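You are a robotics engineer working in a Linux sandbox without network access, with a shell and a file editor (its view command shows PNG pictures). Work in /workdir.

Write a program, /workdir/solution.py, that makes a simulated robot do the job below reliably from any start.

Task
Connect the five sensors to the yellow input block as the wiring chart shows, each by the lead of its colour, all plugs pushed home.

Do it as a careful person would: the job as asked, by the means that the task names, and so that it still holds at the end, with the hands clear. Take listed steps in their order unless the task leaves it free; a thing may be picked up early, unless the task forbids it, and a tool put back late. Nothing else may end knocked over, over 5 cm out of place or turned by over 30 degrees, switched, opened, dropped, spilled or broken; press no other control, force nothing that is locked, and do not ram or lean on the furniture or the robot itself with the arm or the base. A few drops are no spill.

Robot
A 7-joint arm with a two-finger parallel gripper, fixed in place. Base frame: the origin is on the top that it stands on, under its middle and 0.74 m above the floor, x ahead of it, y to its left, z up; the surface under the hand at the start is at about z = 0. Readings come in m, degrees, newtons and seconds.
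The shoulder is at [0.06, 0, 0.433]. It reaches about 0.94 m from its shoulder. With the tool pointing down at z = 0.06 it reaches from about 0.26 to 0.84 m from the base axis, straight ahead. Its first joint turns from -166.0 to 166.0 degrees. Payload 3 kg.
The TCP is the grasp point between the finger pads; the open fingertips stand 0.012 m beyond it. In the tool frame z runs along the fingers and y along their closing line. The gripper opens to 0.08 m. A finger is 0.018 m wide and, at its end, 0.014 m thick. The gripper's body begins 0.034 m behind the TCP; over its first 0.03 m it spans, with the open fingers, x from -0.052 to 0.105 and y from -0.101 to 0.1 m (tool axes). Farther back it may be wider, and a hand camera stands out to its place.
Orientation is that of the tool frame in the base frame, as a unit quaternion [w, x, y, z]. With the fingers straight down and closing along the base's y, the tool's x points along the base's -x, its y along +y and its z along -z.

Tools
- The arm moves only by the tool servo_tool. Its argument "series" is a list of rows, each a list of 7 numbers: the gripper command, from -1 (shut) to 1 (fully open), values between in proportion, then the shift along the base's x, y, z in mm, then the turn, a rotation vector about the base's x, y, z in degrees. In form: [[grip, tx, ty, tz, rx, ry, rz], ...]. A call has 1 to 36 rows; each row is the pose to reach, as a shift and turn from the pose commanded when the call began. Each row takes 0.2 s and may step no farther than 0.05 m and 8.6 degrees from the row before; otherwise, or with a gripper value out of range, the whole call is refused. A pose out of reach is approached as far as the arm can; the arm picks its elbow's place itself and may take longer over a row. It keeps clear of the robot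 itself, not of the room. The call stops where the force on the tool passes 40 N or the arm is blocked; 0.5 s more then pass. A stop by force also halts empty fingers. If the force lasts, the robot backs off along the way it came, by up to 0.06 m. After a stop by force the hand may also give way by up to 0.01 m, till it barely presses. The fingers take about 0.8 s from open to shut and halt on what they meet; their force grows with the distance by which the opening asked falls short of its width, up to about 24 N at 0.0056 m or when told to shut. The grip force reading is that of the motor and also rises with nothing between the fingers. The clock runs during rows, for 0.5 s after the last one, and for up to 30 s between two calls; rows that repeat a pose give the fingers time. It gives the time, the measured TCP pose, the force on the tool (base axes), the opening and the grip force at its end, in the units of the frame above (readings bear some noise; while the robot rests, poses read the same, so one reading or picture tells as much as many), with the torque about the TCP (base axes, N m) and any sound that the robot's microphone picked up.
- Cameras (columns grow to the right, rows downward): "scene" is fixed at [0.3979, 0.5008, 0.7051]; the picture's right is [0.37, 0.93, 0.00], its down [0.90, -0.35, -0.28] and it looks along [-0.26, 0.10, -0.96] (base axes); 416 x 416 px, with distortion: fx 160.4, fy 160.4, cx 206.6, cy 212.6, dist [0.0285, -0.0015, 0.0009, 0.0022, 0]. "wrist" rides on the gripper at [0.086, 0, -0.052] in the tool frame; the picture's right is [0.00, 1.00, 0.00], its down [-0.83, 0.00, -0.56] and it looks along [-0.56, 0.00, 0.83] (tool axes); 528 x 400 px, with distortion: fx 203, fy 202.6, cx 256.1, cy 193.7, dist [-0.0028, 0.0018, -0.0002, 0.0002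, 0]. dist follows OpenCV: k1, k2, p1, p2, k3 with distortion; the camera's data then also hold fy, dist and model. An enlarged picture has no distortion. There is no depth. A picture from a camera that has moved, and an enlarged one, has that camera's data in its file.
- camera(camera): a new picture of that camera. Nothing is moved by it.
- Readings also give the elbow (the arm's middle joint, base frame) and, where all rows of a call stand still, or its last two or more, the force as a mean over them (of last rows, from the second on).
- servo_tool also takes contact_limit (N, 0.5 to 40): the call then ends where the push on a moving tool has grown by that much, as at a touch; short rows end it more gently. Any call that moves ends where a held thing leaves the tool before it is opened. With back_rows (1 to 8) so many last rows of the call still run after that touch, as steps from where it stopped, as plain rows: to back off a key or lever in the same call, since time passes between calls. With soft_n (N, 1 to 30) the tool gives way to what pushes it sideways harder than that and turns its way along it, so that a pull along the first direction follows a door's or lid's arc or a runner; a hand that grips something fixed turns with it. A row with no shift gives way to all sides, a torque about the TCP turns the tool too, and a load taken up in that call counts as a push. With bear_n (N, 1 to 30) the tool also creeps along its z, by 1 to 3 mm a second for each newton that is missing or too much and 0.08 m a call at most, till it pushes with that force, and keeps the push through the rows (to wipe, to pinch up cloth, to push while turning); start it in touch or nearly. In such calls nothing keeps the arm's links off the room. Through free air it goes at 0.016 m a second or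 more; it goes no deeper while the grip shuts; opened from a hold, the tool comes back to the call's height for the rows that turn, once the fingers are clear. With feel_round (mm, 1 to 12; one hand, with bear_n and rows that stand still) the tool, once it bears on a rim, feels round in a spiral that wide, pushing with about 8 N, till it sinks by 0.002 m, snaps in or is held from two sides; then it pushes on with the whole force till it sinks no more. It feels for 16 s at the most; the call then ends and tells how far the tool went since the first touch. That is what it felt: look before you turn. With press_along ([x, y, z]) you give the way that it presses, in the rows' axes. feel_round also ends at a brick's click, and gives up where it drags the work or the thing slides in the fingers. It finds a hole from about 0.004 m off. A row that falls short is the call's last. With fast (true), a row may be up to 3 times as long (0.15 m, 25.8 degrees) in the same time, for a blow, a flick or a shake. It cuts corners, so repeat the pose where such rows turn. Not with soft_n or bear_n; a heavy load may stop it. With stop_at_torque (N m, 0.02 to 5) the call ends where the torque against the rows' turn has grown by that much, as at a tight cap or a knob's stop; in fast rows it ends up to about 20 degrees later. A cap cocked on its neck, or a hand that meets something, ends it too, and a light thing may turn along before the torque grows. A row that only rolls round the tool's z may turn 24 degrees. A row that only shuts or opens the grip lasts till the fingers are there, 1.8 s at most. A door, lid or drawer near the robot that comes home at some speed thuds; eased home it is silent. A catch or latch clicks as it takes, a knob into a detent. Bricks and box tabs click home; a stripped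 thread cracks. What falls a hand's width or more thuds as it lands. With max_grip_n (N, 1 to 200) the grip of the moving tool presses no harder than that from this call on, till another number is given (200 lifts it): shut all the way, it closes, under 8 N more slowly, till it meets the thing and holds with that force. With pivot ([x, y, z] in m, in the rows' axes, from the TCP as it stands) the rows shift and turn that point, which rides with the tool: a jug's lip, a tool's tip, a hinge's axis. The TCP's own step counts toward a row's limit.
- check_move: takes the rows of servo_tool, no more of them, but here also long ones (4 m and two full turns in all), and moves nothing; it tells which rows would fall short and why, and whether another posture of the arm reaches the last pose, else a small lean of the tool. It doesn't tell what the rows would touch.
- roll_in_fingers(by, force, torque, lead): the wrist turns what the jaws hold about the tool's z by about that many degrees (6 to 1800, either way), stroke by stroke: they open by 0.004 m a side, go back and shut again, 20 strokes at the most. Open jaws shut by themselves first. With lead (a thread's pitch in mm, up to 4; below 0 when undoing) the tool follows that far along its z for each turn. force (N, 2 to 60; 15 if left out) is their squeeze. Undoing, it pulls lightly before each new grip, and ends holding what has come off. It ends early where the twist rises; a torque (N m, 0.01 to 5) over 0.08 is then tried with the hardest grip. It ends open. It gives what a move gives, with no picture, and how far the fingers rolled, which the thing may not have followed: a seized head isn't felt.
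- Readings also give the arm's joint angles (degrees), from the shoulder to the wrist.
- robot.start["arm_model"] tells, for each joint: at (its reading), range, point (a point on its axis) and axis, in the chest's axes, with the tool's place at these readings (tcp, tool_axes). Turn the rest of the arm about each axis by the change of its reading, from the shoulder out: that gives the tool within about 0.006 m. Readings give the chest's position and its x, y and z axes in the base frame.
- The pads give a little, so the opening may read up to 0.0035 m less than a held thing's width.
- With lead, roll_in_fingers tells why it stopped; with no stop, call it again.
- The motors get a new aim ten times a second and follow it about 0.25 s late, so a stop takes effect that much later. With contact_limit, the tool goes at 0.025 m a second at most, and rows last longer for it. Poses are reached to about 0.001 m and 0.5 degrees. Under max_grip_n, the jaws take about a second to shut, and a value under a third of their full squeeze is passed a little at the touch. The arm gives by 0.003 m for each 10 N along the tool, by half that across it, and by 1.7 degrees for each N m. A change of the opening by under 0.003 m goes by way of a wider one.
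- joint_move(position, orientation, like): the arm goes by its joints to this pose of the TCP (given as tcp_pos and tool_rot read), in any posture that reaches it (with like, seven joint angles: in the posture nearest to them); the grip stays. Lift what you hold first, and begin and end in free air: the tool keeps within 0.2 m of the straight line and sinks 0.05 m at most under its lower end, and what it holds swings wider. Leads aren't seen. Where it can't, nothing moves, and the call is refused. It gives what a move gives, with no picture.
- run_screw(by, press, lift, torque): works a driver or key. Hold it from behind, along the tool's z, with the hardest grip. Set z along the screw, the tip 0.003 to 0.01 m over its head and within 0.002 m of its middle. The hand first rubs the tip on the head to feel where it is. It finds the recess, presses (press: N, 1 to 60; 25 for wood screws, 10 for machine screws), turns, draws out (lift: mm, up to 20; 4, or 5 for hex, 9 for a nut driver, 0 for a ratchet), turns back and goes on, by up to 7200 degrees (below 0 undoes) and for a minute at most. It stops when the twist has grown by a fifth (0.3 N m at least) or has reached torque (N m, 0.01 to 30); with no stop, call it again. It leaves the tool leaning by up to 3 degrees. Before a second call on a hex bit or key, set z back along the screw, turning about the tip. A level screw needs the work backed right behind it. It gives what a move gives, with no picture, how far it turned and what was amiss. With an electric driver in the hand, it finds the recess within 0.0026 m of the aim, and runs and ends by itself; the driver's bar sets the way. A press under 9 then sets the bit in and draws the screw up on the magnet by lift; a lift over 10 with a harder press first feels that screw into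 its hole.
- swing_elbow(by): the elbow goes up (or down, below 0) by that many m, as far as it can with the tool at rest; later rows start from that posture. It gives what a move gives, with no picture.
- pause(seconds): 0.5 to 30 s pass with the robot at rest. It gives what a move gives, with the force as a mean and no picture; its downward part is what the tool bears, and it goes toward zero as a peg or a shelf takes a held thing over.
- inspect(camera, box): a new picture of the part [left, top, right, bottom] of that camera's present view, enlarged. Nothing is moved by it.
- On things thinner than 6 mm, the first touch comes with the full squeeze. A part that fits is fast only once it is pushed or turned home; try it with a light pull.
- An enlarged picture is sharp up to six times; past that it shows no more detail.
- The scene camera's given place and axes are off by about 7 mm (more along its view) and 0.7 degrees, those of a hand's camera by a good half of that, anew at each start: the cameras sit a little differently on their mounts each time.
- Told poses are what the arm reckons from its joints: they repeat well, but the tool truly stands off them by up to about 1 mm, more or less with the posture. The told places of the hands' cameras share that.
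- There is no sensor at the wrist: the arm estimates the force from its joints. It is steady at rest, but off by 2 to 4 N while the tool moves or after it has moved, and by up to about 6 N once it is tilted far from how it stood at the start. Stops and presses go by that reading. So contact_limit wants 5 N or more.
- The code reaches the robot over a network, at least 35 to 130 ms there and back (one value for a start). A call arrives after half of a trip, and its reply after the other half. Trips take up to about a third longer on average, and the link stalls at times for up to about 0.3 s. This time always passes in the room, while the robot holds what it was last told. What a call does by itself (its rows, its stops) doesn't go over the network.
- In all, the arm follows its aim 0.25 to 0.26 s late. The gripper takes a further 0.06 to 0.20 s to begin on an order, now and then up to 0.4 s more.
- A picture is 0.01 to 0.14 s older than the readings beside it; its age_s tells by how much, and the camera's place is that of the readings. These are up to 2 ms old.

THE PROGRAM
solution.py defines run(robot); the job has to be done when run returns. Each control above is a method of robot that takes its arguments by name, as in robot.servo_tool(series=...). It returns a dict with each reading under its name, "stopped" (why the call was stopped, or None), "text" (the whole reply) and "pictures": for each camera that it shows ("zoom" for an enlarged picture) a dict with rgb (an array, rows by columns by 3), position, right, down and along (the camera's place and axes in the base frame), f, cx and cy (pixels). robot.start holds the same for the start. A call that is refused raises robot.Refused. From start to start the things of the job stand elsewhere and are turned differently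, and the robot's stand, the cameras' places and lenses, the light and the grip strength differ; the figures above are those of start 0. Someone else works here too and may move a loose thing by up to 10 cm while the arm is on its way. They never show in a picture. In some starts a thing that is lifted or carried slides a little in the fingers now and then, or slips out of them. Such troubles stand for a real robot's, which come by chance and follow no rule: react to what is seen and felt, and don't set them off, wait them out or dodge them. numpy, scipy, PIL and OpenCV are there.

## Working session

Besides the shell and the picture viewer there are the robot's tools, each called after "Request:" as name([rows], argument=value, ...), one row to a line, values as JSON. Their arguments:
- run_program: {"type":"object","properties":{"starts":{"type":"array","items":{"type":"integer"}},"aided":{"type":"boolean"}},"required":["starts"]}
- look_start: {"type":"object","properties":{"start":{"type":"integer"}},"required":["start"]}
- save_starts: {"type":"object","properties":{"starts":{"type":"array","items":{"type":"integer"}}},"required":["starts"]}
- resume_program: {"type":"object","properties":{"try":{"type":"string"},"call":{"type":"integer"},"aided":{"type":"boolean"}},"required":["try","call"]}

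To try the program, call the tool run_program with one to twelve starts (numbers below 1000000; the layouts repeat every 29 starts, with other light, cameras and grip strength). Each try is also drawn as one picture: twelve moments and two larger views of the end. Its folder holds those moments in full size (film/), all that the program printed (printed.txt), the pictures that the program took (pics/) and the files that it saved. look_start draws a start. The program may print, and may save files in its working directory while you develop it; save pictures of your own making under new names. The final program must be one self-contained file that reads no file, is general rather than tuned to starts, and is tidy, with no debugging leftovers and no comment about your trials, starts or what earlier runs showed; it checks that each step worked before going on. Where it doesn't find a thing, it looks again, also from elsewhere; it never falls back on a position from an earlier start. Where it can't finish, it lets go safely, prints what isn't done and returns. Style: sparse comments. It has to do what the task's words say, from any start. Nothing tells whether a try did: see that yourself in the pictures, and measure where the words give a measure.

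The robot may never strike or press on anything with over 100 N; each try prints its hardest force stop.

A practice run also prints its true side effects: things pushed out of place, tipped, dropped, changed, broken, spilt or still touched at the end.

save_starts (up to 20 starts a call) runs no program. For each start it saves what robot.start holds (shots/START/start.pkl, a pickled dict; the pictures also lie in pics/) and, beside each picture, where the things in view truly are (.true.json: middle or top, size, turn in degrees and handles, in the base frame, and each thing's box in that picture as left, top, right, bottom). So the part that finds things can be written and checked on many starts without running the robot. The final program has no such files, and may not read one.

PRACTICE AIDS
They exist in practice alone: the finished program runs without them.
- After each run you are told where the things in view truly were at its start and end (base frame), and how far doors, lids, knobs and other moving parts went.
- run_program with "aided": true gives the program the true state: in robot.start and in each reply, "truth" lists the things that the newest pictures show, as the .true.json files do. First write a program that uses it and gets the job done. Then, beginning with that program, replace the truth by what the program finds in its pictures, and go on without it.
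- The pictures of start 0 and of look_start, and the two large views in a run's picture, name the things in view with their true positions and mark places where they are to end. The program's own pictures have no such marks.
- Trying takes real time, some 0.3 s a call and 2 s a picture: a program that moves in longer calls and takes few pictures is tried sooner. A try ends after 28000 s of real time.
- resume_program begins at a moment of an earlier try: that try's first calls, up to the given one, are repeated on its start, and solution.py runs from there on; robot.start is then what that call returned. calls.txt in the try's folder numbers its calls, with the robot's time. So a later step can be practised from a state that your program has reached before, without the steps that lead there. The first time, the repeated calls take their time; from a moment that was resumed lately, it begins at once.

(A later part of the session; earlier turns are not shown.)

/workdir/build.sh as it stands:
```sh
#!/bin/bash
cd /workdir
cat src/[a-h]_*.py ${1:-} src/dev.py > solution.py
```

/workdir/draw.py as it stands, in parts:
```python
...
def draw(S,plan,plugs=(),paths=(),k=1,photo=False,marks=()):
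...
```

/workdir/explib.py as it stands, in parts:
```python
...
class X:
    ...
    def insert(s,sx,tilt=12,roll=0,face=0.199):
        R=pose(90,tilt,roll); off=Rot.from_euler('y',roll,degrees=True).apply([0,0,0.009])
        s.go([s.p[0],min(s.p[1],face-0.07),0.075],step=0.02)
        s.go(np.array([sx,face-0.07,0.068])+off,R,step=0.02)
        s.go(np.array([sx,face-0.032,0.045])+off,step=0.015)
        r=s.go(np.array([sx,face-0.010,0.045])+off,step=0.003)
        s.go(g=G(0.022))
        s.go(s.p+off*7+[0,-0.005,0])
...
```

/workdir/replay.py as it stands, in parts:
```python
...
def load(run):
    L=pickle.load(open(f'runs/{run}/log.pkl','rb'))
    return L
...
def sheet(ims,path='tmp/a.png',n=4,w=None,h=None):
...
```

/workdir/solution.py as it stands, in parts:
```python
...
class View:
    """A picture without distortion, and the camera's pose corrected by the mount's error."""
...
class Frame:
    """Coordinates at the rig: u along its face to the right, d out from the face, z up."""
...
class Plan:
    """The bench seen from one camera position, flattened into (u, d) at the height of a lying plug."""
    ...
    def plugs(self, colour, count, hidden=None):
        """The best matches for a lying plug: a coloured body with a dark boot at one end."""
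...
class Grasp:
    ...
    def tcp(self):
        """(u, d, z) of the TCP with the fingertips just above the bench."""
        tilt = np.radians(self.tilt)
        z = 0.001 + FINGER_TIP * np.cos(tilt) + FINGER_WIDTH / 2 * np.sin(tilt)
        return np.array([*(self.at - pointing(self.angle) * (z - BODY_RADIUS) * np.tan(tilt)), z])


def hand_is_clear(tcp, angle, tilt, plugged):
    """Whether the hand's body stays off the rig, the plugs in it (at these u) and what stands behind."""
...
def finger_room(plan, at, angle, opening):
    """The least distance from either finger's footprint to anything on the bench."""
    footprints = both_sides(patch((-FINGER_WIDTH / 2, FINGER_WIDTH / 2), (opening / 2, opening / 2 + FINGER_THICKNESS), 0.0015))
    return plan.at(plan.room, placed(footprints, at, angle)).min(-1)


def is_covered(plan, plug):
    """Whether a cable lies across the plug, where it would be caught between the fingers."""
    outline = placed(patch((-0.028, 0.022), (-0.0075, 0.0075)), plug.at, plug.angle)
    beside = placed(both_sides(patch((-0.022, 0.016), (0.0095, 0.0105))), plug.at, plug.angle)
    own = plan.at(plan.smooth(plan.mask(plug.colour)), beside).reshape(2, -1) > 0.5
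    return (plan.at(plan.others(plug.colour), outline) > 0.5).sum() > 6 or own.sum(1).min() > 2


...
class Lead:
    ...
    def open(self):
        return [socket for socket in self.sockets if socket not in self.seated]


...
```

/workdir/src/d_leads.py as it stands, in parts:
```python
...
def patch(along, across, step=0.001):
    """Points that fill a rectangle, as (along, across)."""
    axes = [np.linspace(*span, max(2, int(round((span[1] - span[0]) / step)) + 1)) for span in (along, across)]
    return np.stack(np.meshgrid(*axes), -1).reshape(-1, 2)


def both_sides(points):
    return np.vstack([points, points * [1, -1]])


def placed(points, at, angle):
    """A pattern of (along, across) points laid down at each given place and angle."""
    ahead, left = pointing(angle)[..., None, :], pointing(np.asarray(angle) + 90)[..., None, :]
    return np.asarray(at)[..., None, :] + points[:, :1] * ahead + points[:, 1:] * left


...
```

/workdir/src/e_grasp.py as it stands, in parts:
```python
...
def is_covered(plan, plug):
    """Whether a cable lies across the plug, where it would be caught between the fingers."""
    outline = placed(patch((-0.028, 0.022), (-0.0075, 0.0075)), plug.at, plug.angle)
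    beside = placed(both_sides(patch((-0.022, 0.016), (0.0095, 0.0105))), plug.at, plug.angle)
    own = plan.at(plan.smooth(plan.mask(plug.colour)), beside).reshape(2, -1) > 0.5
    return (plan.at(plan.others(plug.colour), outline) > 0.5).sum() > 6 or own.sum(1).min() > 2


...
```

```bash
cd /workdir && cat src/f_job.py src/dev.py; cat tmp/dry.py; cat replay.py draw.py calls.py
```

```text
@dataclass
class Lead:
    colour: str
    sockets: tuple  # the sensor's and the input's
    seated: list
    loose: list = field(default_factory=list)

    @property
    def open(self):
        return [socket for socket in self.sockets if socket not in self.seated]


class Job:
    def __init__(self, arm):
        self.arm, self.eye = arm, Eye(arm)
        self.rig = survey(arm, self.eye)
        self.frame = self.rig.frame
        self.wiring = learn_wiring(arm, self.eye, self.rig)
        self.us = self.frame.local(self.rig.sockets)[:, 0]
        self.leads, self.plan, self.plugged = {}, None, []
        self.pulls = dict.fromkeys(COLOURS, 0)
        self.setbacks = dict.fromkeys(COLOURS, 0)
        self.random = np.random.default_rng(0)

    def place(self, u, d, z, angle=0.0, tilt=0.0, roll=0.0):
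        return self.frame.point(u, d, z), (self.frame.yaw + angle, tilt, roll)

    def rise(self, z):
        """The place straight above the tool, at least this high."""
        return np.array([*self.arm.aim[:2], max(z, self.arm.aim[2])]), None

    def look(self):
        """Find all leads from above."""
        frame, arm = self.frame, self.arm
        above = self.eye.tool_place(frame.point(0, 0.18, 0.385), (frame.yaw, -20, 0))
        arm.follow([self.rise(0.11), above], opening=0.02, hold=1)
        views = [self.eye.look(frame.box(us, ds, (0,)))
                 for us in ((-0.40, 0.02), (-0.02, 0.40)) for ds in ((-0.09, 0.19), (0.15, 0.42))]
        plan = self.plan = Plan(views, frame, self.eye.gain, (-0.44, 0.46), (-0.12, 0.44))
        self.leads = {colour: Lead(colour, sockets, [k for k in sockets if plan.seated(self.us[k], colour)])
                      for colour, sockets in self.wiring.items()}
        self.plugged = [self.us[k] for lead in self.leads.values() for k in lead.seated]
        for lead in self.leads.values():
            hidden = np.zeros(plan.labels.shape, bool)
            for k in lead.seated:
                hidden |= plan.shadow(self.us[k] + np.array([-0.008, 0.008]), (0, 0.032), (0.038, 0.052))
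            lead.loose = plan.plugs(lead.colour, len(lead.open), hidden)
            ends = [plug.tail for plug in lead.loose] + [plan.apparent((self.us[k], 0.038, SOCKET_Z)) for k in lead.seated]
            for number, plug in enumerate(lead.loose):
                plug.path = plan.trace(lead.colour, plug.tail, plug.angle + 180, ends[1 - number] if len(ends) > 1 else None)
        note('look', [(l.colour[0], l.seated, [(*np.round(p.at * 1000).astype(int).tolist(), round(p.angle)) for p in l.loose]) for l in self.leads.values() if l.open])

    def span(self, colour):
        return np.ptp(self.us[list(self.wiring[colour])])

    def queue(self):
        """Unfinished leads in the order of work: a begun one, the shortest reach, then the flattest loops."""
        shortest = min(COLOURS, key=self.span)
        return sorted((lead for lead in self.leads.values() if lead.open),
                      key=lambda lead: (self.setbacks[lead.colour] // 5, not lead.seated, lead.colour != shortest,
                                        -self.span(lead.colour)))

    def loop_depth(self, colour, u):
        """How far from the rig this lead will lie, within a finger's reach of u, once it is plugged in."""
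        half = self.span(colour) / 2
        offset = max(abs(u - self.us[list(self.wiring[colour])].mean()) - 0.035, 0) / (half + 0.005)
        return (np.sqrt(CABLE_LENGTH ** 2 / 4 - half ** 2) + 0.015) * np.sqrt(max(1 - offset ** 2, 0))

    def lack_of_room(self, lead, earlier):
        """How much farther from the rig a lead's plugs must lie, to stay free while the earlier leads go in."""
        own = 0.06 if lead.colour == min(COLOURS, key=self.span) else 0.135
        return max(min(max([own] + [self.loop_depth(other.colour, plug.at[0]) + 0.03 for other in earlier]),
                       self.plan.edge - 0.09) - plug.at[1] for plug in lead.loose)

    def approach(self, grasp):
        u, d, z = grasp.tcp()
        return [self.place(u, d, 0.075, grasp.angle), self.place(u, d, z + 0.022, grasp.angle, grasp.tilt),
                self.place(u, d, z, grasp.angle, grasp.tilt)]

    def reachable(self, grasps, then=lambda grasp: []):
        """The first of these grasps that the arm can reach, and go on from."""
        failed = []
        for grasp in grasps:
            if len(failed) == 10:
                break
            if any(np.linalg.norm(grasp.at - f.at) < 0.02 and abs(wrap(grasp.angle - f.angle)) < 10 for f in failed):
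                continue
            if self.arm.reaches(self.approach(grasp) + then(grasp)):
                return grasp
            failed.append(grasp)
        return None

    def hover(self, grasp):
        """Go over a grasp and see the spot from close by."""
        position, angles = self.approach(grasp)[0]
        if not self.arm.follow([(position + UP * 0.05, angles), (position, angles)], opening=grasp.opening, hold=1):
            return None
        u, d = grasp.at
        view = self.eye.look(self.frame.point(*placed(patch((-0.05, 0.035), (-0.055, 0.055), 0.1), grasp.at, grasp.angle).T, 0))
        return Plan([view], self.frame, self.eye.gain, (u - 0.07, u + 0.07), (d - 0.07, d + 0.07), 0.0005)

    def close_on(self, grasp, widths):
        """Lower the fingers and shut them; tells whether they hold something of such a width."""
        arm = self.arm
        _, near, down = self.approach(grasp)
        if arm.move(*near, opening=grasp.opening, step=0.025):
            resting = arm.force[2]
            arm.move(*down, contact_limit=7, pressing=True)
            note('down', round((arm.tcp[2] - down[0][2]) * 1000, 1), 'F', round(arm.force[2] - resting, 1))
            if arm.tcp[2] - down[0][2] < 0.0013 and arm.force[2] - resting < 6:
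                arm.set_opening(0)
                note('closed', arm.opening)
                if widths[0] < arm.opening < widths[1]:
                    return True
        self.let_go(grasp.opening)
        return False

    def let_go(self, opening):
        self.arm.set_opening(opening)
        self.arm.follow([self.rise(self.arm.aim[2] + 0.03)], step=0.015)

    def drag(self, lead, grasp, to, turn=0.0, lift=0.013):
        """Take a cable and carry that point of it elsewhere."""
        note('drag', lead.colour, 'index', grasp.index, np.round(grasp.at * 1000), round(grasp.angle), 'to', np.round(to * 1000), 'turn', turn, 'lift', lift)
        close = self.hover(grasp)
        if close is None:
            return False
        between = placed(patch((-0.009, 0.009), (-grasp.opening / 2, grasp.opening / 2)), grasp.at, grasp.angle)
        own = close.at(close.mask(lead.colour), between)
        if own.sum() < 30 or close.at(close.others(lead.colour), between).sum() > 3:
            note('cable not there', own.sum())
            return False
        grasp.at = grasp.at + pointing(grasp.angle + 90) * ((own @ between / own.sum() - grasp.at) @ pointing(grasp.angle + 90))
        if not self.close_on(grasp, (0.0008, 0.0048)):
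            return False
        done = self.arm.follow(self.drag_way(grasp, to, turn, lift), step=0.015)
        self.let_go(0.012)
        return done

    def drag_way(self, grasp, to, turn, lift):
        z = grasp.tcp()[2]
        return [self.place(*grasp.at, z + lift, grasp.angle), self.place(*to, z + lift, grasp.angle + turn),
                self.place(*to, z + 0.013, grasp.angle + turn)]

    def pull_back(self, lead, distance):
        """Draw a whole lead away from the rig by its bend."""
        path = lead.loose[0].path
        back = -sum(plug.ahead for plug in lead.loose) / len(lead.loose) + (0, 0.6)
        back /= np.linalg.norm(back)
        if back[1] < 0.5:
            back = np.array([0.0, 1.0])
        way = back * min(distance / back[1], 0.22)
        grasps = [grasp for grasp in cable_grasps(self.plan, lead.colour, path, self.plugged)
                  if abs(grasp.index * STEP - CABLE_LENGTH / 2) < 0.11]
        grasps.sort(key=lambda grasp: abs(grasp.index * STEP - CABLE_LENGTH / 2) * 60 - grasp.merit)
        grasp = self.reachable(grasps, lambda grasp: self.drag_way(grasp, grasp.at + way, 0, 0.013))
        return grasp is not None and self.drag(lead, grasp, grasp.at + way)

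    def free(self, lead, plug):
        """Move a plug that cannot be taken to an open spot, by its cable."""
        plan, path = self.plan, plug.path
        mine = np.zeros(plan.labels.shape, np.uint8)
        reach = min(len(path), 26)
        outline = np.vstack([plug.at + plug.ahead * 0.022, path[:reach]])
        cv2.polylines(mine, [np.round((outline - plan.corner) / plan.cell).astype(np.int32)], False, 1, 9)
        cv2.line(mine, *np.round((outline[:2] - plan.corner) / plan.cell).astype(int).tolist(), 1, 19)
        room = ndimage.distance_transform_edt((plan.room > 0) | (mine > 0)) * plan.cell
        zone = patch((-0.026, 0.022), (-0.024, 0.024), 0.004)
        over = plan.at(plan.others(lead.colour), path) > 0.5
        options = []
        for grasp in cable_grasps(plan, lead.colour, path, self.plugged):
            length = grasp.index * STEP
            if length > 0.19 or grasp.index % 2:
                continue
            pinned = is_covered(plan, plug) or over[:grasp.index].any()
            backward = angle_of(path[grasp.index + 2] - path[grasp.index - 2])
            distances, sides, turns = np.array(list(itertools.product(
                np.arange(0.03, 0.16, 0.02), np.arange(-45, 46, 15) if pinned else np.arange(-180, 180, 20),
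                (0,) if pinned or length > 0.07 else (0, 30, -30, 60, -60)))).T
            tos = grasp.at + distances[:, None] * pointing(backward + sides)
            # Near the fingers the cable carries the plug along; farther off the plug trails.
            chain = trailed(np.array([plug.at, *path[:grasp.index:4], grasp.at]), tos)
            stiff = 0.0 if pinned else np.clip((0.13 - length) / 0.09, 0.3, 1)
            offset = plug.at - grasp.at
            carried = tos + np.linalg.norm(offset) * pointing(angle_of(offset) + turns)
            ats = stiff * carried + (1 - stiff) * chain[:, 0]
            angles = plug.angle + stiff * turns + (1 - stiff) * wrap(angle_of(chain[:, 0] - chain[:, 1]) - plug.angle)
            merit = np.minimum(plan.at(room, placed(zone, ats, angles)).min(-1), 0.016) * 600
            merit += np.minimum(plan.at(room, placed(zone, ats, angles)), 0.01).mean(-1) * 500
            merit -= distances * 25 + np.abs(turns) / 40 + length * 45 + np.maximum(np.abs(wrap(angles)) - 80, 0) / 12
            merit -= np.maximum(0.135 - ats[:, 1], 0) * 250 + np.maximum(ats[:, 1] - plan.edge + 0.08, 0) * 400
            radius = np.linalg.norm(self.frame.point(*ats.T, 0)[:, :2], axis=1)
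            merit -= (np.maximum(0.31 - radius, 0) + np.maximum(radius - 0.78, 0)) * 250
            merit -= 30 * (tos[:, 1] < 0.1) + 30 * (tos[:, 1] > plan.edge + 0.06)
            for socket in lead.seated:
                anchor = (self.us[socket], 0.05)
                slack = max(CABLE_LENGTH - length - 0.05, np.linalg.norm(grasp.at - anchor))
                merit -= 100 * (np.linalg.norm(tos - anchor, axis=1) > slack)
            if len(lead.loose) == 2:
                outward = np.sign(total_turn(path)) * -pointing(backward - 90)
                merit += np.clip((tos - grasp.at) @ outward, -0.06, 0.04) * -60
            merit += grasp.merit + self.random.normal(0, 0.5 * self.setbacks[lead.colour], len(merit))
            best = merit.argmax()
            options.append((merit[best], grasp, tos[best], turns[best], 0.013 if pinned else 0.02 + length / 3))
        options.sort(key=lambda option: -option[0])
        moves = {id(option[1]): option[2:] for option in options}
        grasp = self.reachable([option[1] for option in options], lambda grasp: self.drag_way(grasp, *moves[id(grasp)]))
        return grasp is not None and self.drag(lead, grasp, *moves[id(grasp)])

    def pick(self, plug, grasp):
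        """Take a plug; gives its middle in the tool's frame, or None."""
        arm = self.arm
        note('pick', plug.colour, np.round(plug.at * 1000), round(plug.angle), grasp)
        close = self.hover(grasp)
        if close is None:
            return None
        seen = [p for p in close.plugs(plug.colour, 2)
                if np.linalg.norm(p.at - plug.at) < 0.009 and abs(wrap(p.angle - plug.angle)) < 15]
        if not seen:
            note('plug not there')
            return None
        left = pointing(plug.angle + 90)
        note('close', np.round((seen[0].at - plug.at) @ np.array([plug.ahead, left]).T * 1000, 1), round(seen[0].angle - plug.angle, 1), round(seen[0].score, 2))
        plug = Plug(plug.colour, plug.at + left * ((seen[0].at - plug.at) @ left), seen[0].angle)
        grasps = [g for g in plug_grasps(close, plug, self.plugged) if abs(wrap(g.angle - grasp.angle)) < 9]
        if not grasps:
            note('no room from close')
            return None
        grasp = grasps[0]
        if not self.close_on(grasp, (0.0092, 0.0122)):
            return None
        middle = self.frame.point(*(grasp.at - pointing(grasp.angle) * grasp.shift), BODY_RADIUS)
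        return arm.rotation.inv().apply(middle - arm.tcp) * (1, 0, 1), grasp

    def before(self, socket, held, gap, tilt, roll, up=0.0):
        """The place at which the held plug's body is this far from home."""
        angles = (self.frame.yaw, tilt, roll)
        middle = self.rig.sockets[socket] + self.frame.axes[1] * (BODY_LENGTH / 2 + gap) + UP * up
        return middle - attitude(*angles).apply(held), angles

    def connect(self, lead, plug, grasp, socket):
        """Carry a plug to its socket and push it home."""
        arm = self.arm
        taken = self.pick(plug, grasp)
        if taken is None:
            return False
        held, grasp = taken
        height = 0.105 if lead.seated else 0.14
        start, target = grasp.tcp(), np.array([self.us[socket], 0.05])
        lifted = start[:2] + (target - start[:2]) * 0.2
        for roll in (0, 12, -12, 22, -22):
            way = [self.place(*start[:2], 0.05, grasp.angle, grasp.tilt), self.place(*lifted, height, grasp.angle * 0.8, grasp.tilt),
                   self.before(socket, held, 0.035, grasp.tilt, roll, height - 0.06),
                   self.before(socket, held, 0.018, grasp.tilt, roll, 0.03), self.before(socket, held, 0.018, grasp.tilt, roll)]
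            if arm.reaches(way + [self.before(socket, held, -0.003, grasp.tilt, roll)]):
                break
        note('carry to', socket, 'roll', roll)
        if arm.follow(way, step=0.025, hold=1) and arm.opening > 0.009 and self.push_home(socket, held, grasp.tilt, roll):
            self.let_go(0.02)
            return True
        if arm.opening > 0.002:
            self.put_back(grasp)
        return False

    def push_home(self, socket, held, tilt, roll):
        arm = self.arm
        home, angles = self.before(socket, held, 0, tilt, roll)
        inward = heading(self.frame.yaw)
        ready = self.before(socket, held, 0.018, tilt, roll)[0]
        miss = ready - arm.tcp
        note('miss', np.round(miss @ self.frame.axes.T * 1000, 1))
        arm.sounds.clear()
        arm.move(home + np.clip(miss, -0.0015, 0.0015) + inward * 0.005, angles, step=0.005, contact_limit=16, pressing=True)
        note('pushed', arm.sounds, np.round((arm.tcp - home) @ self.frame.axes.T * 1000, 1), arm.force, arm.opening)
        if not any('snap' in sound for sound in arm.sounds) and arm.opening > 0.009:
            self.eye.look(self.rig.sockets[socket] + self.frame.box((-0.02, 0.02), (0, 0.05), (0,)) - self.frame.origin)
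            arm.move(arm.aim, hold=3, bear_n=15, feel_round=5, press_along=[float(c) for c in inward], pressing=True)
            note('felt', arm.sounds, np.round((arm.tcp - home) @ self.frame.axes.T * 1000, 1), arm.force, arm.reply['text'][-200:])
        if any('snap' in sound for sound in arm.sounds):
            return True
        arm.move(ready, angles, step=0.006)
        return False

    def put_back(self, grasp):
        u, d, z = grasp.tcp()
        self.arm.follow([self.rise(0.10), self.place(u, d, 0.10, grasp.angle, grasp.tilt),
                         self.place(u, d, z + 0.012, grasp.angle, grasp.tilt)], step=0.025)
        self.let_go(0.02)

    def next_plug(self, lead):
        """The plug to connect next and its socket: first the one whose move opens the lead's bend."""
        if lead.seated or len(lead.loose) < 2:
            plug = lead.loose[0]
            if lead.seated:
                return plug, lead.open[0]
            return plug, lead.sockets[int(total_turn(plug.path) < 0)]
        left, right = sorted(lead.loose, key=lambda plug: -total_turn(plug.path))
        sensor, inlet = lead.sockets
        return (left, sensor) if left.at[0] - self.us[sensor] > self.us[inlet] - right.at[0] else (right, inlet)

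    def step(self):
        """Do the one thing that the bench calls for."""
        queue = self.queue()
        lead = queue[0]
        if not lead.seated:
            for number, other in reversed(list(enumerate(queue))):
                if other.loose and not other.seated and self.pulls[other.colour] < 2:
                    lack = self.lack_of_room(other, queue[:number])
                    if lack > 0:
                        self.pulls[other.colour] += 1
                        if self.pull_back(other, lack + 0.02) or self.arm.aim[2] < 0.2:
                            return
        done = False
        if lead.loose:
            plug, socket = self.next_plug(lead)
            grasp = self.reachable(plug_grasps(self.plan, plug, self.plugged))
            if grasp is not None:
                done = self.connect(lead, plug, grasp, socket)
            else:
                self.free(lead, plug)
        self.setbacks[lead.colour] += not done

    def work(self):
        for _ in range(40):
            self.look()
            if not self.queue():
                return
            self.step()
            if sum(self.setbacks.values()) > 12:
                break
        self.look()


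def run(robot):
    arm = Arm(robot)
    job = Job(arm)
    job.work()
    print('open', [(l.colour, l.open) for l in job.queue()], 'setbacks', job.setbacks)


# ---- development only ----
import pickle as _pickle, time as _time, traceback as _tb
class _Rec:
    def __init__(s, robot):
        s._r = robot; s.start = robot.start; s.Refused = robot.Refused; s.log = [('start', {}, s._strip(robot.start), 0)]
    def _strip(s, r):
        r = dict(r); r['pictures'] = {k: {a: b for a, b in p.items() if a != 'rgb'} for k, p in r.get('pictures', {}).items()}
        return r
    def __getattr__(s, name):
        def call(**kw):
            try:
                r = getattr(s._r, name)(**kw)
            except s.Refused as e:
                s.log.append((name, kw, str(e), _time.time())); raise
            s.log.append((name, kw, s._strip(r), _time.time()))
            return r
        return call
_run = run
_notes = []
def note(*a):
    _notes.append('%d %s' % (len(_rec.log) - 1, ' '.join(str(x) for x in a)))
def run(robot):
    global _rec
    _rec = _Rec(robot)
    try:
        _run(_rec)
    except Exception:
        print(_tb.format_exc()[-900:])
    _pickle.dump(_rec.log, open('log.pkl', 'wb'))
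    open('notes.txt', 'w').write('\n'.join(_notes) + '\n')
import sys,time; sys.path.insert(0,'.')
import solution as S, numpy as np, pickle
D=pickle.load(open('tmp/tops.pkl','rb'))
for run,o in D.items():
    f=S.Frame(o['origin'],o['yaw'])
    plan=S.Plan([S.View(p,np.array(p['position']),o['error']) for p in o['pics']],f,o['gain'],(-0.44,0.46),(-0.12,0.44))
    txt='edge %.3f '%plan.edge; t=time.time()
    for c in S.COLOURS:
        ps=sorted(plan.plugs(c,2),key=lambda p:p.at[0])
        for p in ps:
            g=S.plug_grasps(plan,p,[]); txt+=c[0]+('%.1f/%d '%(g[0].merit,g[0].opening*1000) if g else '-- ')
        if len(ps)==2:
            path=plan.trace(c,ps[0].tail,ps[0].angle+180,ps[1].tail); txt+='(%d,%d) '%(S.total_turn(path),len(S.cable_grasps(plan,c,path,[]))//2)
    print(run[9:],txt,round(time.time()-t,1))
import glob,pickle,cv2,numpy as np,importlib,sys
class End(BaseException): pass
def load(run):
    L=pickle.load(open(f'runs/{run}/log.pkl','rb'))
    return L
def withpics(run,L,i):
    r=L[i][2]
    if isinstance(r,str): return r
    r=dict(r); pics={}
    for k,p in r['pictures'].items():
        p=dict(p)
        files=sorted(glob.glob(f'runs/{run}/pics/*_{k}.png'),key=lambda f:int(f.split('/')[-1].split('_')[0]))
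        n=sum(1 for e in L[i:] if not isinstance(e[2],str) and k in e[2]['pictures'])
        p['rgb']=cv2.imread(files[-n] if k=='zoom' else files[0])[...,::-1].copy(); pics[k]=p
    r['pictures']=pics
    return r
class Replay:
    class Refused(Exception): pass
    def __init__(s,run,stop=None):
        s.run=run; s.L=load(run); s.i=0; s.start=withpics(run,s.L,0); s.stop=stop
    def __getattr__(s,name):
        def call(**kw):
            s.i+=1
            if s.i>=len(s.L) or (s.stop and s.i>s.stop): raise End()
            if s.L[s.i][0]!=name: print('diverged at',s.i,name,s.L[s.i][0]); raise End()
            r=withpics(s.run,s.L,s.i)
            if isinstance(r,str): raise s.Refused(r)
            return r
        return call
def pics(run):
    L=load(run)
    return [(i,withpics(run,L,i)['pictures']['zoom']) for i in range(len(L)) if L[i][0]=='inspect']
def sheet(ims,path='tmp/a.png',n=4,w=None,h=None):
    w=w or max(a.shape[1] for a in ims); h=h or max(a.shape[0] for a in ims)
    out=[]
    for a in ims:
        if a.dtype!=np.uint8: a=(np.clip(a,0,1)*255).astype(np.uint8)
        if a.ndim==2: a=np.dstack([a]*3)
        k=min(w/a.shape[1],h/a.shape[0])
        if k<1: a=cv2.resize(a,None,fx=k,fy=k,interpolation=cv2.INTER_AREA)
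        im=np.zeros((h,w,3),np.uint8); a=a[:h,:w]; im[:a.shape[0],:a.shape[1]]=a; out.append(im)
    n=min(n,len(out))
    while len(out)%n: out.append(out[0]*0)
    cv2.imwrite(path,np.vstack([np.hstack(out[i:i+n]) for i in range(0,len(out),n)])[...,::-1])
def label(im,t):
    im=np.ascontiguousarray(im); cv2.putText(im,str(t),(5,25),0,0.8,(255,0,255) if im.dtype==np.uint8 else (1,0,1),2); return im
if __name__=='__main__':
    P=pics(sys.argv[1]); a,b=(int(sys.argv[2]),int(sys.argv[3])) if len(sys.argv)>3 else (0,10000)
    sheet([label(p['rgb'][::-1,::-1],i) for i,p in P if a<=i<=b],w=396,h=300,n=5)
import numpy as np, cv2
PAL=np.array([[0,0,0],[120,90,120],[60,110,90],[230,40,40],[250,140,30],[240,230,40],[50,100,255],[255,255,255]],np.uint8)
def draw(S,plan,plugs=(),paths=(),k=1,photo=False,marks=()):
    im=PAL[plan.labels] if not photo else (np.clip(plan.ratio*[0.42,0.56,0.5],0,1)*255).astype(np.uint8)
    im=cv2.resize(im,None,fx=k,fy=k,interpolation=cv2.INTER_NEAREST if k>=1 else cv2.INTER_AREA)
    px=lambda p:np.round(((np.asarray(p)-plan.corner)/plan.cell+0.5)*k).astype(np.int32)
    for p in plugs:
        c=S.placed(np.array([[-.014,-.006],[.014,-.006],[.024,0],[.014,.006],[-.014,.006]]),p.at,p.angle)
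        cv2.polylines(im,[px(c)],True,(255,0,255),1)
    for p in paths:
        if p is not None: cv2.polylines(im,[px(p)],False,(0,0,0),1)
    for m in marks: cv2.polylines(im,[px(m)],False,(0,255,255),1)
    return im
import sys,numpy as np
from replay import load
L=load(sys.argv[1]); a,b=(int(sys.argv[2]),int(sys.argv[3])) if len(sys.argv)>3 else (0,100000)
skip=('time','tcp_pos','tool_rot','contact_f','wrist_t','opening','grip_f','joint','elbow','chest','mean f','stops so')
for i,(n,kw,r,t) in enumerate(L):
    if not a<=i<=b: continue
    if isinstance(r,str): print(i,n,'REFUSED',r[:200]); continue
    if 'tcp_pos' in r:
        ex=[l[:200] for l in r['text'].split('\n') if not l.startswith(skip)] if i else ''
        print(i,n[:5],r['time'],np.round(np.array(r['tcp_pos'])*1000,1).tolist(),'F',r['contact_force'],'o',r['opening'],np.round(r['joint angles']).astype(int).tolist(),ex or '')
    elif n=='check_move' and 'would fall short' in r: print(i,n,r['text'][:200])
```

```bash
cd /workdir && ./build.sh && cat > tmp/room.py <<'EOF'
import sys,time; sys.path.insert(0,'.')
import solution as S, numpy as np, pickle, cv2
from draw import draw
from replay import sheet
D=pickle.load(open('tmp/tops.pkl','rb'))
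ims=[]
for run,o in list(D.items()):
    if not any(run.endswith('start'+s) for s in sys.argv[1:]): continue
    f=S.Frame(o['origin'],o['yaw'])
    plan=S.Plan([S.View(p,np.array(p['position']),o['error']) for p in o['pics']],f,o['gain'],(-0.44,0.46),(-0.12,0.44))
    ps=[p for c in S.COLOURS for p in plan.plugs(c,2)]
    for p in ps: print(run,p.colour,np.round(p.at*1000),round(p.angle),'cov',S.is_covered(plan,p),'room',np.round(S.finger_room(plan,p.at,p.angle,0.024)*1000,1),'hand',S.hand_is_clear(S.Grasp(p.at,p.angle,0.024,0).tcp(),p.angle,0,[]))
    ims.append(draw(S,plan,ps)[60:460])
sheet(ims,n=1)
EOF
python3 tmp/room.py 5 16
```

```text
013_start5 red [108. 107.] 3 cov False room 4.3 hand True
013_start5 red [ 67. 113.] 7 cov False room 4.4 hand True
013_start5 orange [-109.  146.] 10 cov False room 4.1 hand True
013_start5 orange [-68. 139.] 10 cov False room 4.2 hand True
013_start5 yellow [-192.  170.] -22 cov True room 3.6 hand True
013_start5 yellow [-154.  186.] -22 cov True room 4.0 hand True
013_start5 blue [240.  80.] -25 cov False room 3.4 hand False
013_start5 blue [202.  63.] -24 cov False room 3.9 hand False
013_start5 white [22. 78.] -8 cov False room 5.1 hand True
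013_start5 white [-21.  72.] -8 cov False room 5.2 hand True
014_start16 red [99. 74.] -13 cov False room 1.9 hand False
014_start16 red [64. 65.] -9 cov False room 2.0 hand False
014_start16 orange [-101.   66.] -18 cov False room 3.7 hand False
014_start16 orange [-140.   52.] -19 cov False room 3.1 hand False
014_start16 yellow [-108.  190.] -11 cov False room 0.5 hand True
014_start16 yellow [-152.  180.] -12 cov False room 0.0 hand True
014_start16 blue [183.  82.] 17 cov True room 3.4 hand True
014_start16 blue [223.  69.] 18 cov True room 2.7 hand True
014_start16 white [-22.  92.] 15 cov False room 0.0 hand True
014_start16 white [11. 91.] 9 cov False room 0.0 hand True
```

View /workdir/tmp/a.png

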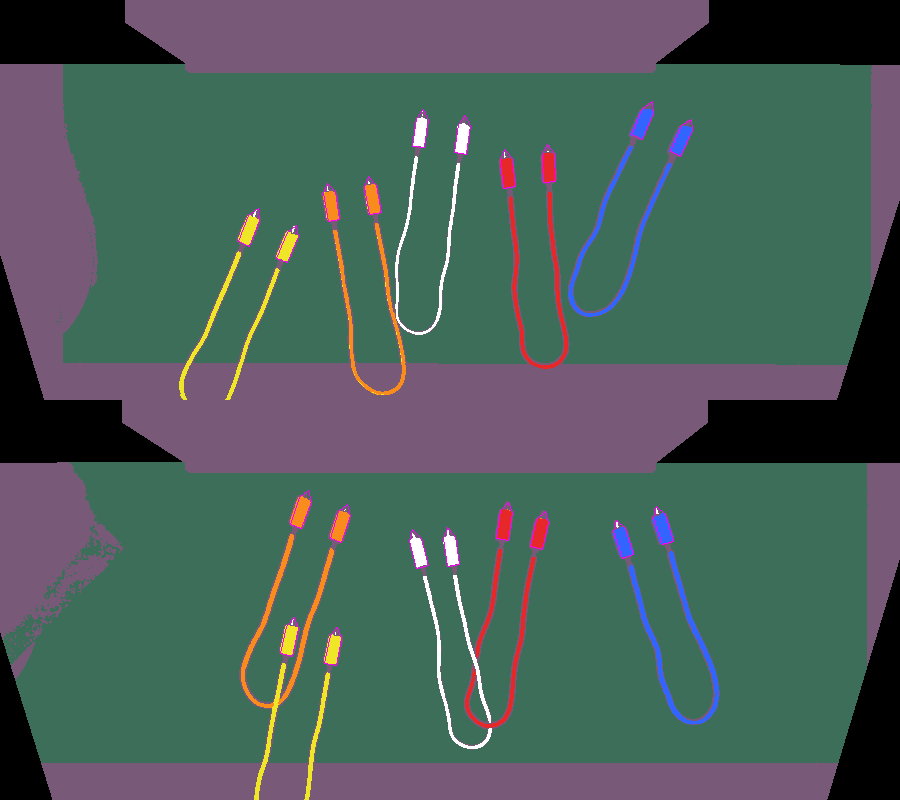

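```bash
cd /workdir && python3 - <<'EOF'
import re
p='src/e_grasp.py'; s=open(p).read()
s=s.replace("""    outline = placed(patch((-0.028, 0.022), (-0.0075, 0.0075)), plug.at, plug.angle)
""","""    outline = placed(np.vstack([patch((-0.028, 0.012), (-0.0075, 0.0075)),
                                both_sides(patch((0.013, 0.02), (0.0055, 0.0075)))]), plug.at, plug.angle)
""")
open(p,'w').write(s)
EOF
./build.sh && python3 tmp/dry.py
```

```text
5 edge 0.303 r4.0/24 r4.0/24 (173,56) o4.0/24 o4.0/24 (183,33) y4.0/28 y4.0/24 (180,45) b1.2/28 b2.9/28 (180,56) w4.0/24 w4.0/24 (178,47)  1.3
21 edge 0.305 r4.0/24 r4.0/24 (179,54) o-- o-- (-211,11) y-- y-- (182,19) b4.0/28 b4.0/28 (175,71) w4.0/24 w4.0/24 (178,52)  1.4
2 edge 0.302 r4.0/24 r4.0/28 (181,65) o4.0/24 o4.0/24 (187,47) y4.0/28 y4.0/28 (179,63) b4.0/28 b4.0/28 (178,71) w4.0/24 w-- (-199,12)  1.4
9 edge 0.302 r3.2/24 r0.9/18 (180,48) o4.0/28 o3.0/28 (181,68) y4.0/28 y4.0/28 (181,71) b1.0/21 b4.0/28 (180,70) w3.2/24 w3.0/24 (179,47)  1.5
12 edge 0.302 r4.0/28 r2.8/24 (179,13) o4.0/28 o2.7/28 (186,56) y4.0/28 y4.0/28 (186,66) b2.6/24 b3.2/28 (179,39) w-- w2.2/21 (174,44)  1.5
16 edge 0.302 r1.8/24 r1.8/24 (177,38) o0.0/28 o2.1/28 (185,37) y-- y2.0/24 (181,28) b4.0/28 b4.0/28 (178,68) w2.1/18 w1.4/18 (178,34)  1.4
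18 edge 0.302 r3.2/24 r4.0/24 (178,69) o-- o-1.5/24 (-210,1) y2.1/24 y2.0/24 (187,25) b4.0/28 b4.0/28 (178,70) w1.1/24 w3.0/21 (185,47)  1.5
19 edge 0.302 r-- r1.9/21 (-206,32) o4.0/28 o3.9/24 (189,29) y4.0/28 y3.2/28 (193,29) b3.0/28 b4.0/28 (175,66) w4.0/24 w4.0/24 (179,62)  1.5
23 edge 0.306 r4.0/24 r4.0/24 (178,72) o3.2/28 o4.0/24 (181,54) y3.0/28 y3.0/28 (183,65) w4.0/24 w4.0/24 (180,55)  1.3
25 edge 0.300 r1.2/28 r3.0/24 (176,40) o2.4/21 o2.1/24 (179,45) y4.0/28 y4.0/28 (183,70) b-- b-0.5/28 (179,59) w2.4/21 w-- (179,26)  1.4
```

Request:
run_program(starts=[5,9,16,2])

```text
start 5: the program ran to its end; ended at 370 s after 295 calls; force stops 1, the hardest at 40 N; side effects: none; picture: runs/015_start5/film.png
truly, at the start (base frame, m): red lead middle [0.562, -0.023, 0.002]; red plug middle [0.53, 0.088, 0.006], turned 7.0 degrees; red plug middle [0.572, 0.093, 0.006], turned 2.0 degrees; yellow lead middle [0.246, -0.081, 0.002]; yellow plug middle [0.271, 0.031, 0.006], turned -23.0 degrees; yellow plug middle [0.31, 0.015, 0.006], turned -23.0 degrees; blue lead middle [0.64, 0.023, 0.002]; blue plug middle [0.664, 0.137, 0.006], turned -24.0 degrees; blue plug middle [0.702, 0.12, 0.006], turned -24.0 degrees; white lead middle [0.448, 0.012, 0.002]; white plug middle [0.443, 0.128, 0.006], turned -8.0 degrees; white plug middle [0.485, 0.122, 0.006], turned -8.0 degrees; orange lead middle [0.393, -0.054, 0.002]; orange plug middle [0.354, 0.055, 0.006], turned 9.0 degrees; orange plug middle [0.395, 0.061, 0.006], turned 9.0 degrees; wiring chart middle [0.45, 0.332, 0.145], turned 0.0 degrees
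truly, at the end (base frame, m): red lead middle [0.391, 0.104, 0.033]; red plug middle [0.245, 0.184, 0.045], turned 0.0 degrees; red plug middle [0.539, 0.185, 0.046], turned -2.0 degrees; yellow lead middle [0.432, 0.103, 0.034]; yellow plug middle [0.29, 0.185, 0.045], turned 0.0 degrees; yellow plug middle [0.575, 0.185, 0.046], turned -1.0 degrees; blue lead middle [0.489, 0.113, 0.034]; blue plug middle [0.335, 0.186, 0.045], turned 1.0 degrees; blue plug middle [0.644, 0.185, 0.046], turned -2.0 degrees; white lead middle [0.441, 0.078, 0.021]; white plug middle [0.38, 0.186, 0.045], turned 0.0 degrees; white plug middle [0.505, 0.186, 0.045], turned 0.0 degrees; orange lead middle [0.518, 0.082, 0.031]; orange plug middle [0.425, 0.186, 0.045], turned 0.0 degrees; orange plug middle [0.61, 0.186, 0.045], turned 0.0 degrees; wiring chart middle [0.45, 0.332, 0.145], turned 0.0 degrees
open [] setbacks {'red': 1, 'orange': 0, 'yellow': 1, 'blue': 2, 'white': 0}

start 9: the program ran to its end; ended at 402 s after 315 calls; force stops 0; side effects: none; picture: runs/015_start9/film.png
truly, at the start (base frame, m): red lead middle [0.611, -0.012, 0.002]; red plug middle [0.578, 0.099, 0.006], turned 6.0 degrees; red plug middle [0.62, 0.104, 0.006], turned 6.0 degrees; yellow lead middle [0.339, -0.007, 0.002]; yellow plug middle [0.357, 0.107, 0.006], turned 1.0 degrees; blue lead middle [0.689, -0.011, 0.002]; blue plug middle [0.653, 0.099, 0.006], turned 8.0 degrees; blue plug middle [0.695, 0.104, 0.006], turned 8.0 degrees; white lead middle [0.543, 0.014, 0.002]; white plug middle [0.496, 0.12, 0.006], turned 13.0 degrees; white plug middle [0.537, 0.13, 0.006], turned 13.0 degrees; orange lead middle [0.463, 0.004, 0.002]; orange plug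 middle [0.402, 0.102, 0.006], turned 21.0 degrees; orange plug middle [0.441, 0.118, 0.006], turned 21.0 degrees
truly, at the end (base frame, m): red lead middle [0.442, 0.106, 0.031]; red plug middle [0.295, 0.186, 0.045], turned 0.0 degrees; red plug middle [0.59, 0.185, 0.046], turned -1.0 degrees; yellow lead middle [0.483, 0.104, 0.032]; yellow plug middle [0.34, 0.186, 0.045], turned 0.0 degrees; yellow plug middle [0.625, 0.186, 0.045], turned 0.0 degrees; blue lead middle [0.54, 0.112, 0.037]; blue plug middle [0.385, 0.186, 0.045], turned 0.0 degrees; blue plug middle [0.695, 0.185, 0.045], turned -1.0 degrees; white lead middle [0.494, 0.078, 0.021]; white plug middle [0.43, 0.186, 0.045], turned 0.0 degrees; white plug middle [0.555, 0.186, 0.045], turned 0.0 degrees; orange lead middle [0.568, 0.083, 0.025]; orange plug middle [0.475, 0.186, 0.045], turned 0.0 degrees; orange plug middle [0.66, 0.186, 0.045], turned 0.0 degrees; wiring chart middle [0.5, 0.332, 0.145], turned 0.0 degrees
open [] setbacks {'red': 1, 'orange': 0, 'yellow': 0, 'blue': 5, 'white': 1}

start 16: the program ran to its end; ended at 282 s after 256 calls; force stops 1, the hardest at 40 N; side effects: none; picture: runs/015_start16/film.png
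truly, at the start (base frame, m): red lead middle [0.429, 0.384, 0.003]; red plug middle [0.349, 0.469, 0.006], turned 36.0 degrees; red plug middle [0.38, 0.488, 0.006], turned 32.0 degrees; yellow lead middle [0.359, 0.154, 0.001]; yellow plug middle [0.278, 0.237, 0.007], turned 33.0 degrees; yellow plug middle [0.316, 0.261, 0.006], turned 33.0 degrees; blue lead middle [0.556, 0.509, 0.002]; blue plug middle [0.445, 0.541, 0.006], turned 64.0 degrees; blue plug middle [0.464, 0.579, 0.006], turned 64.0 degrees; white lead middle [0.414, 0.338, 0.003]; white plug middle [0.308, 0.389, 0.006], turned 60.0 degrees; white plug middle [0.33, 0.413, 0.006], turned 54.0 degrees; orange lead middle [0.265, 0.241, 0.002]; orange plug middle [0.196, 0.334, 0.006], turned 26.0 degrees; orange plug middle [0.234, 0.352, 0.006], turned 26.0 degrees; wiring chart middle [0.155, 0.553, 0.145], turned 45.0 degrees
truly, at the end (base frame, m): red lead middle [0.427, 0.177, -0.002]; red plug middle [0.382, 0.278, 0.008], turned -16.0 degrees; red plug middle [0.431, 0.294, 0.006], turned -5.0 degrees; yellow lead middle [0.382, 0.136, -0.007]; yellow plug middle [0.283, 0.231, 0.006], turned 41.0 degrees; yellow plug middle [0.391, 0.237, 0.006], turned 33.0 degrees; blue lead middle [0.337, 0.426, 0.038]; blue plug middle [0.176, 0.368, 0.045], turned 45.0 degrees; blue plug middle [0.395, 0.587, 0.046], turned 43.0 degrees; white lead middle [0.327, 0.365, 0.023]; white plug middle [0.208, 0.4, 0.045], turned 45.0 degrees; white plug middle [0.296, 0.487, 0.045], turned 42.0 degrees; orange lead middle [0.329, 0.123, 0.001]; orange plug middle [0.252, 0.211, 0.006], turned 31.0 degrees; orange plug middle [0.297, 0.235, 0.006], turned 28.0 degrees; wiring chart middle [0.155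, 0.553, 0.145], turned 45.0 degrees
open [('orange', [4, 8]), ('red', [0, 6]), ('yellow', [1, 7])] setbacks {'red': 5, 'orange': 2, 'yellow': 5, 'blue': 0, 'white': 1}

start 2: the program ran to its end; ended at 323 s after 287 calls; force stops 0; side effects: white lead a on the floor; white lead b on the floor; orange lead a on the floor; orange lead b on the floor; picture: runs/015_start2/film.png
truly, at the start (base frame, m): red lead middle [0.46, 0.39, 0.002]; red plug middle [0.36, 0.448, 0.006], turned 50.0 degrees; red plug middle [0.387, 0.48, 0.006], turned 50.0 degrees; yellow lead middle [0.323, 0.193, 0.002]; blue lead middle [0.541, 0.443, 0.002]; blue plug middle [0.438, 0.496, 0.006], turned 52.0 degrees; blue plug middle [0.464, 0.529, 0.006], turned 52.0 degrees; white lead middle [0.443, 0.304, 0.006]; white plug middle [0.351, 0.368, 0.006], turned -123.0 degrees; white plug middle [0.379, 0.397, 0.006], turned -146.0 degrees; orange lead middle [0.403, 0.265, 0.003]; orange plug middle [0.308, 0.33, 0.006], turned 66.0 degrees
truly, at the end (base frame, m): red lead middle [0.272, 0.354, 0.026]; red plug middle [0.113, 0.304, 0.045], turned 45.0 degrees; red plug middle [0.321, 0.513, 0.045], turned 45.0 degrees; yellow lead middle [0.302, 0.38, 0.027]; yellow plug middle [0.145, 0.336, 0.045], turned 45.0 degrees; yellow plug middle [0.346, 0.538, 0.045], turned 45.0 degrees; blue lead middle [0.335, 0.429, 0.028]; blue plug middle [0.176, 0.368, 0.045], turned 45.0 degrees; blue plug middle [0.396, 0.587, 0.045], turned 45.0 degrees; white lead middle [0.729, 0.199, -0.736]; wiring chart middle [0.155, 0.553, 0.145], turned 45.0 degrees
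open [('white', [3, 5]), ('orange', [4, 8])] setbacks {'red': 0, 'orange': 5, 'yellow': 0, 'blue': 0, 'white': 8}
```

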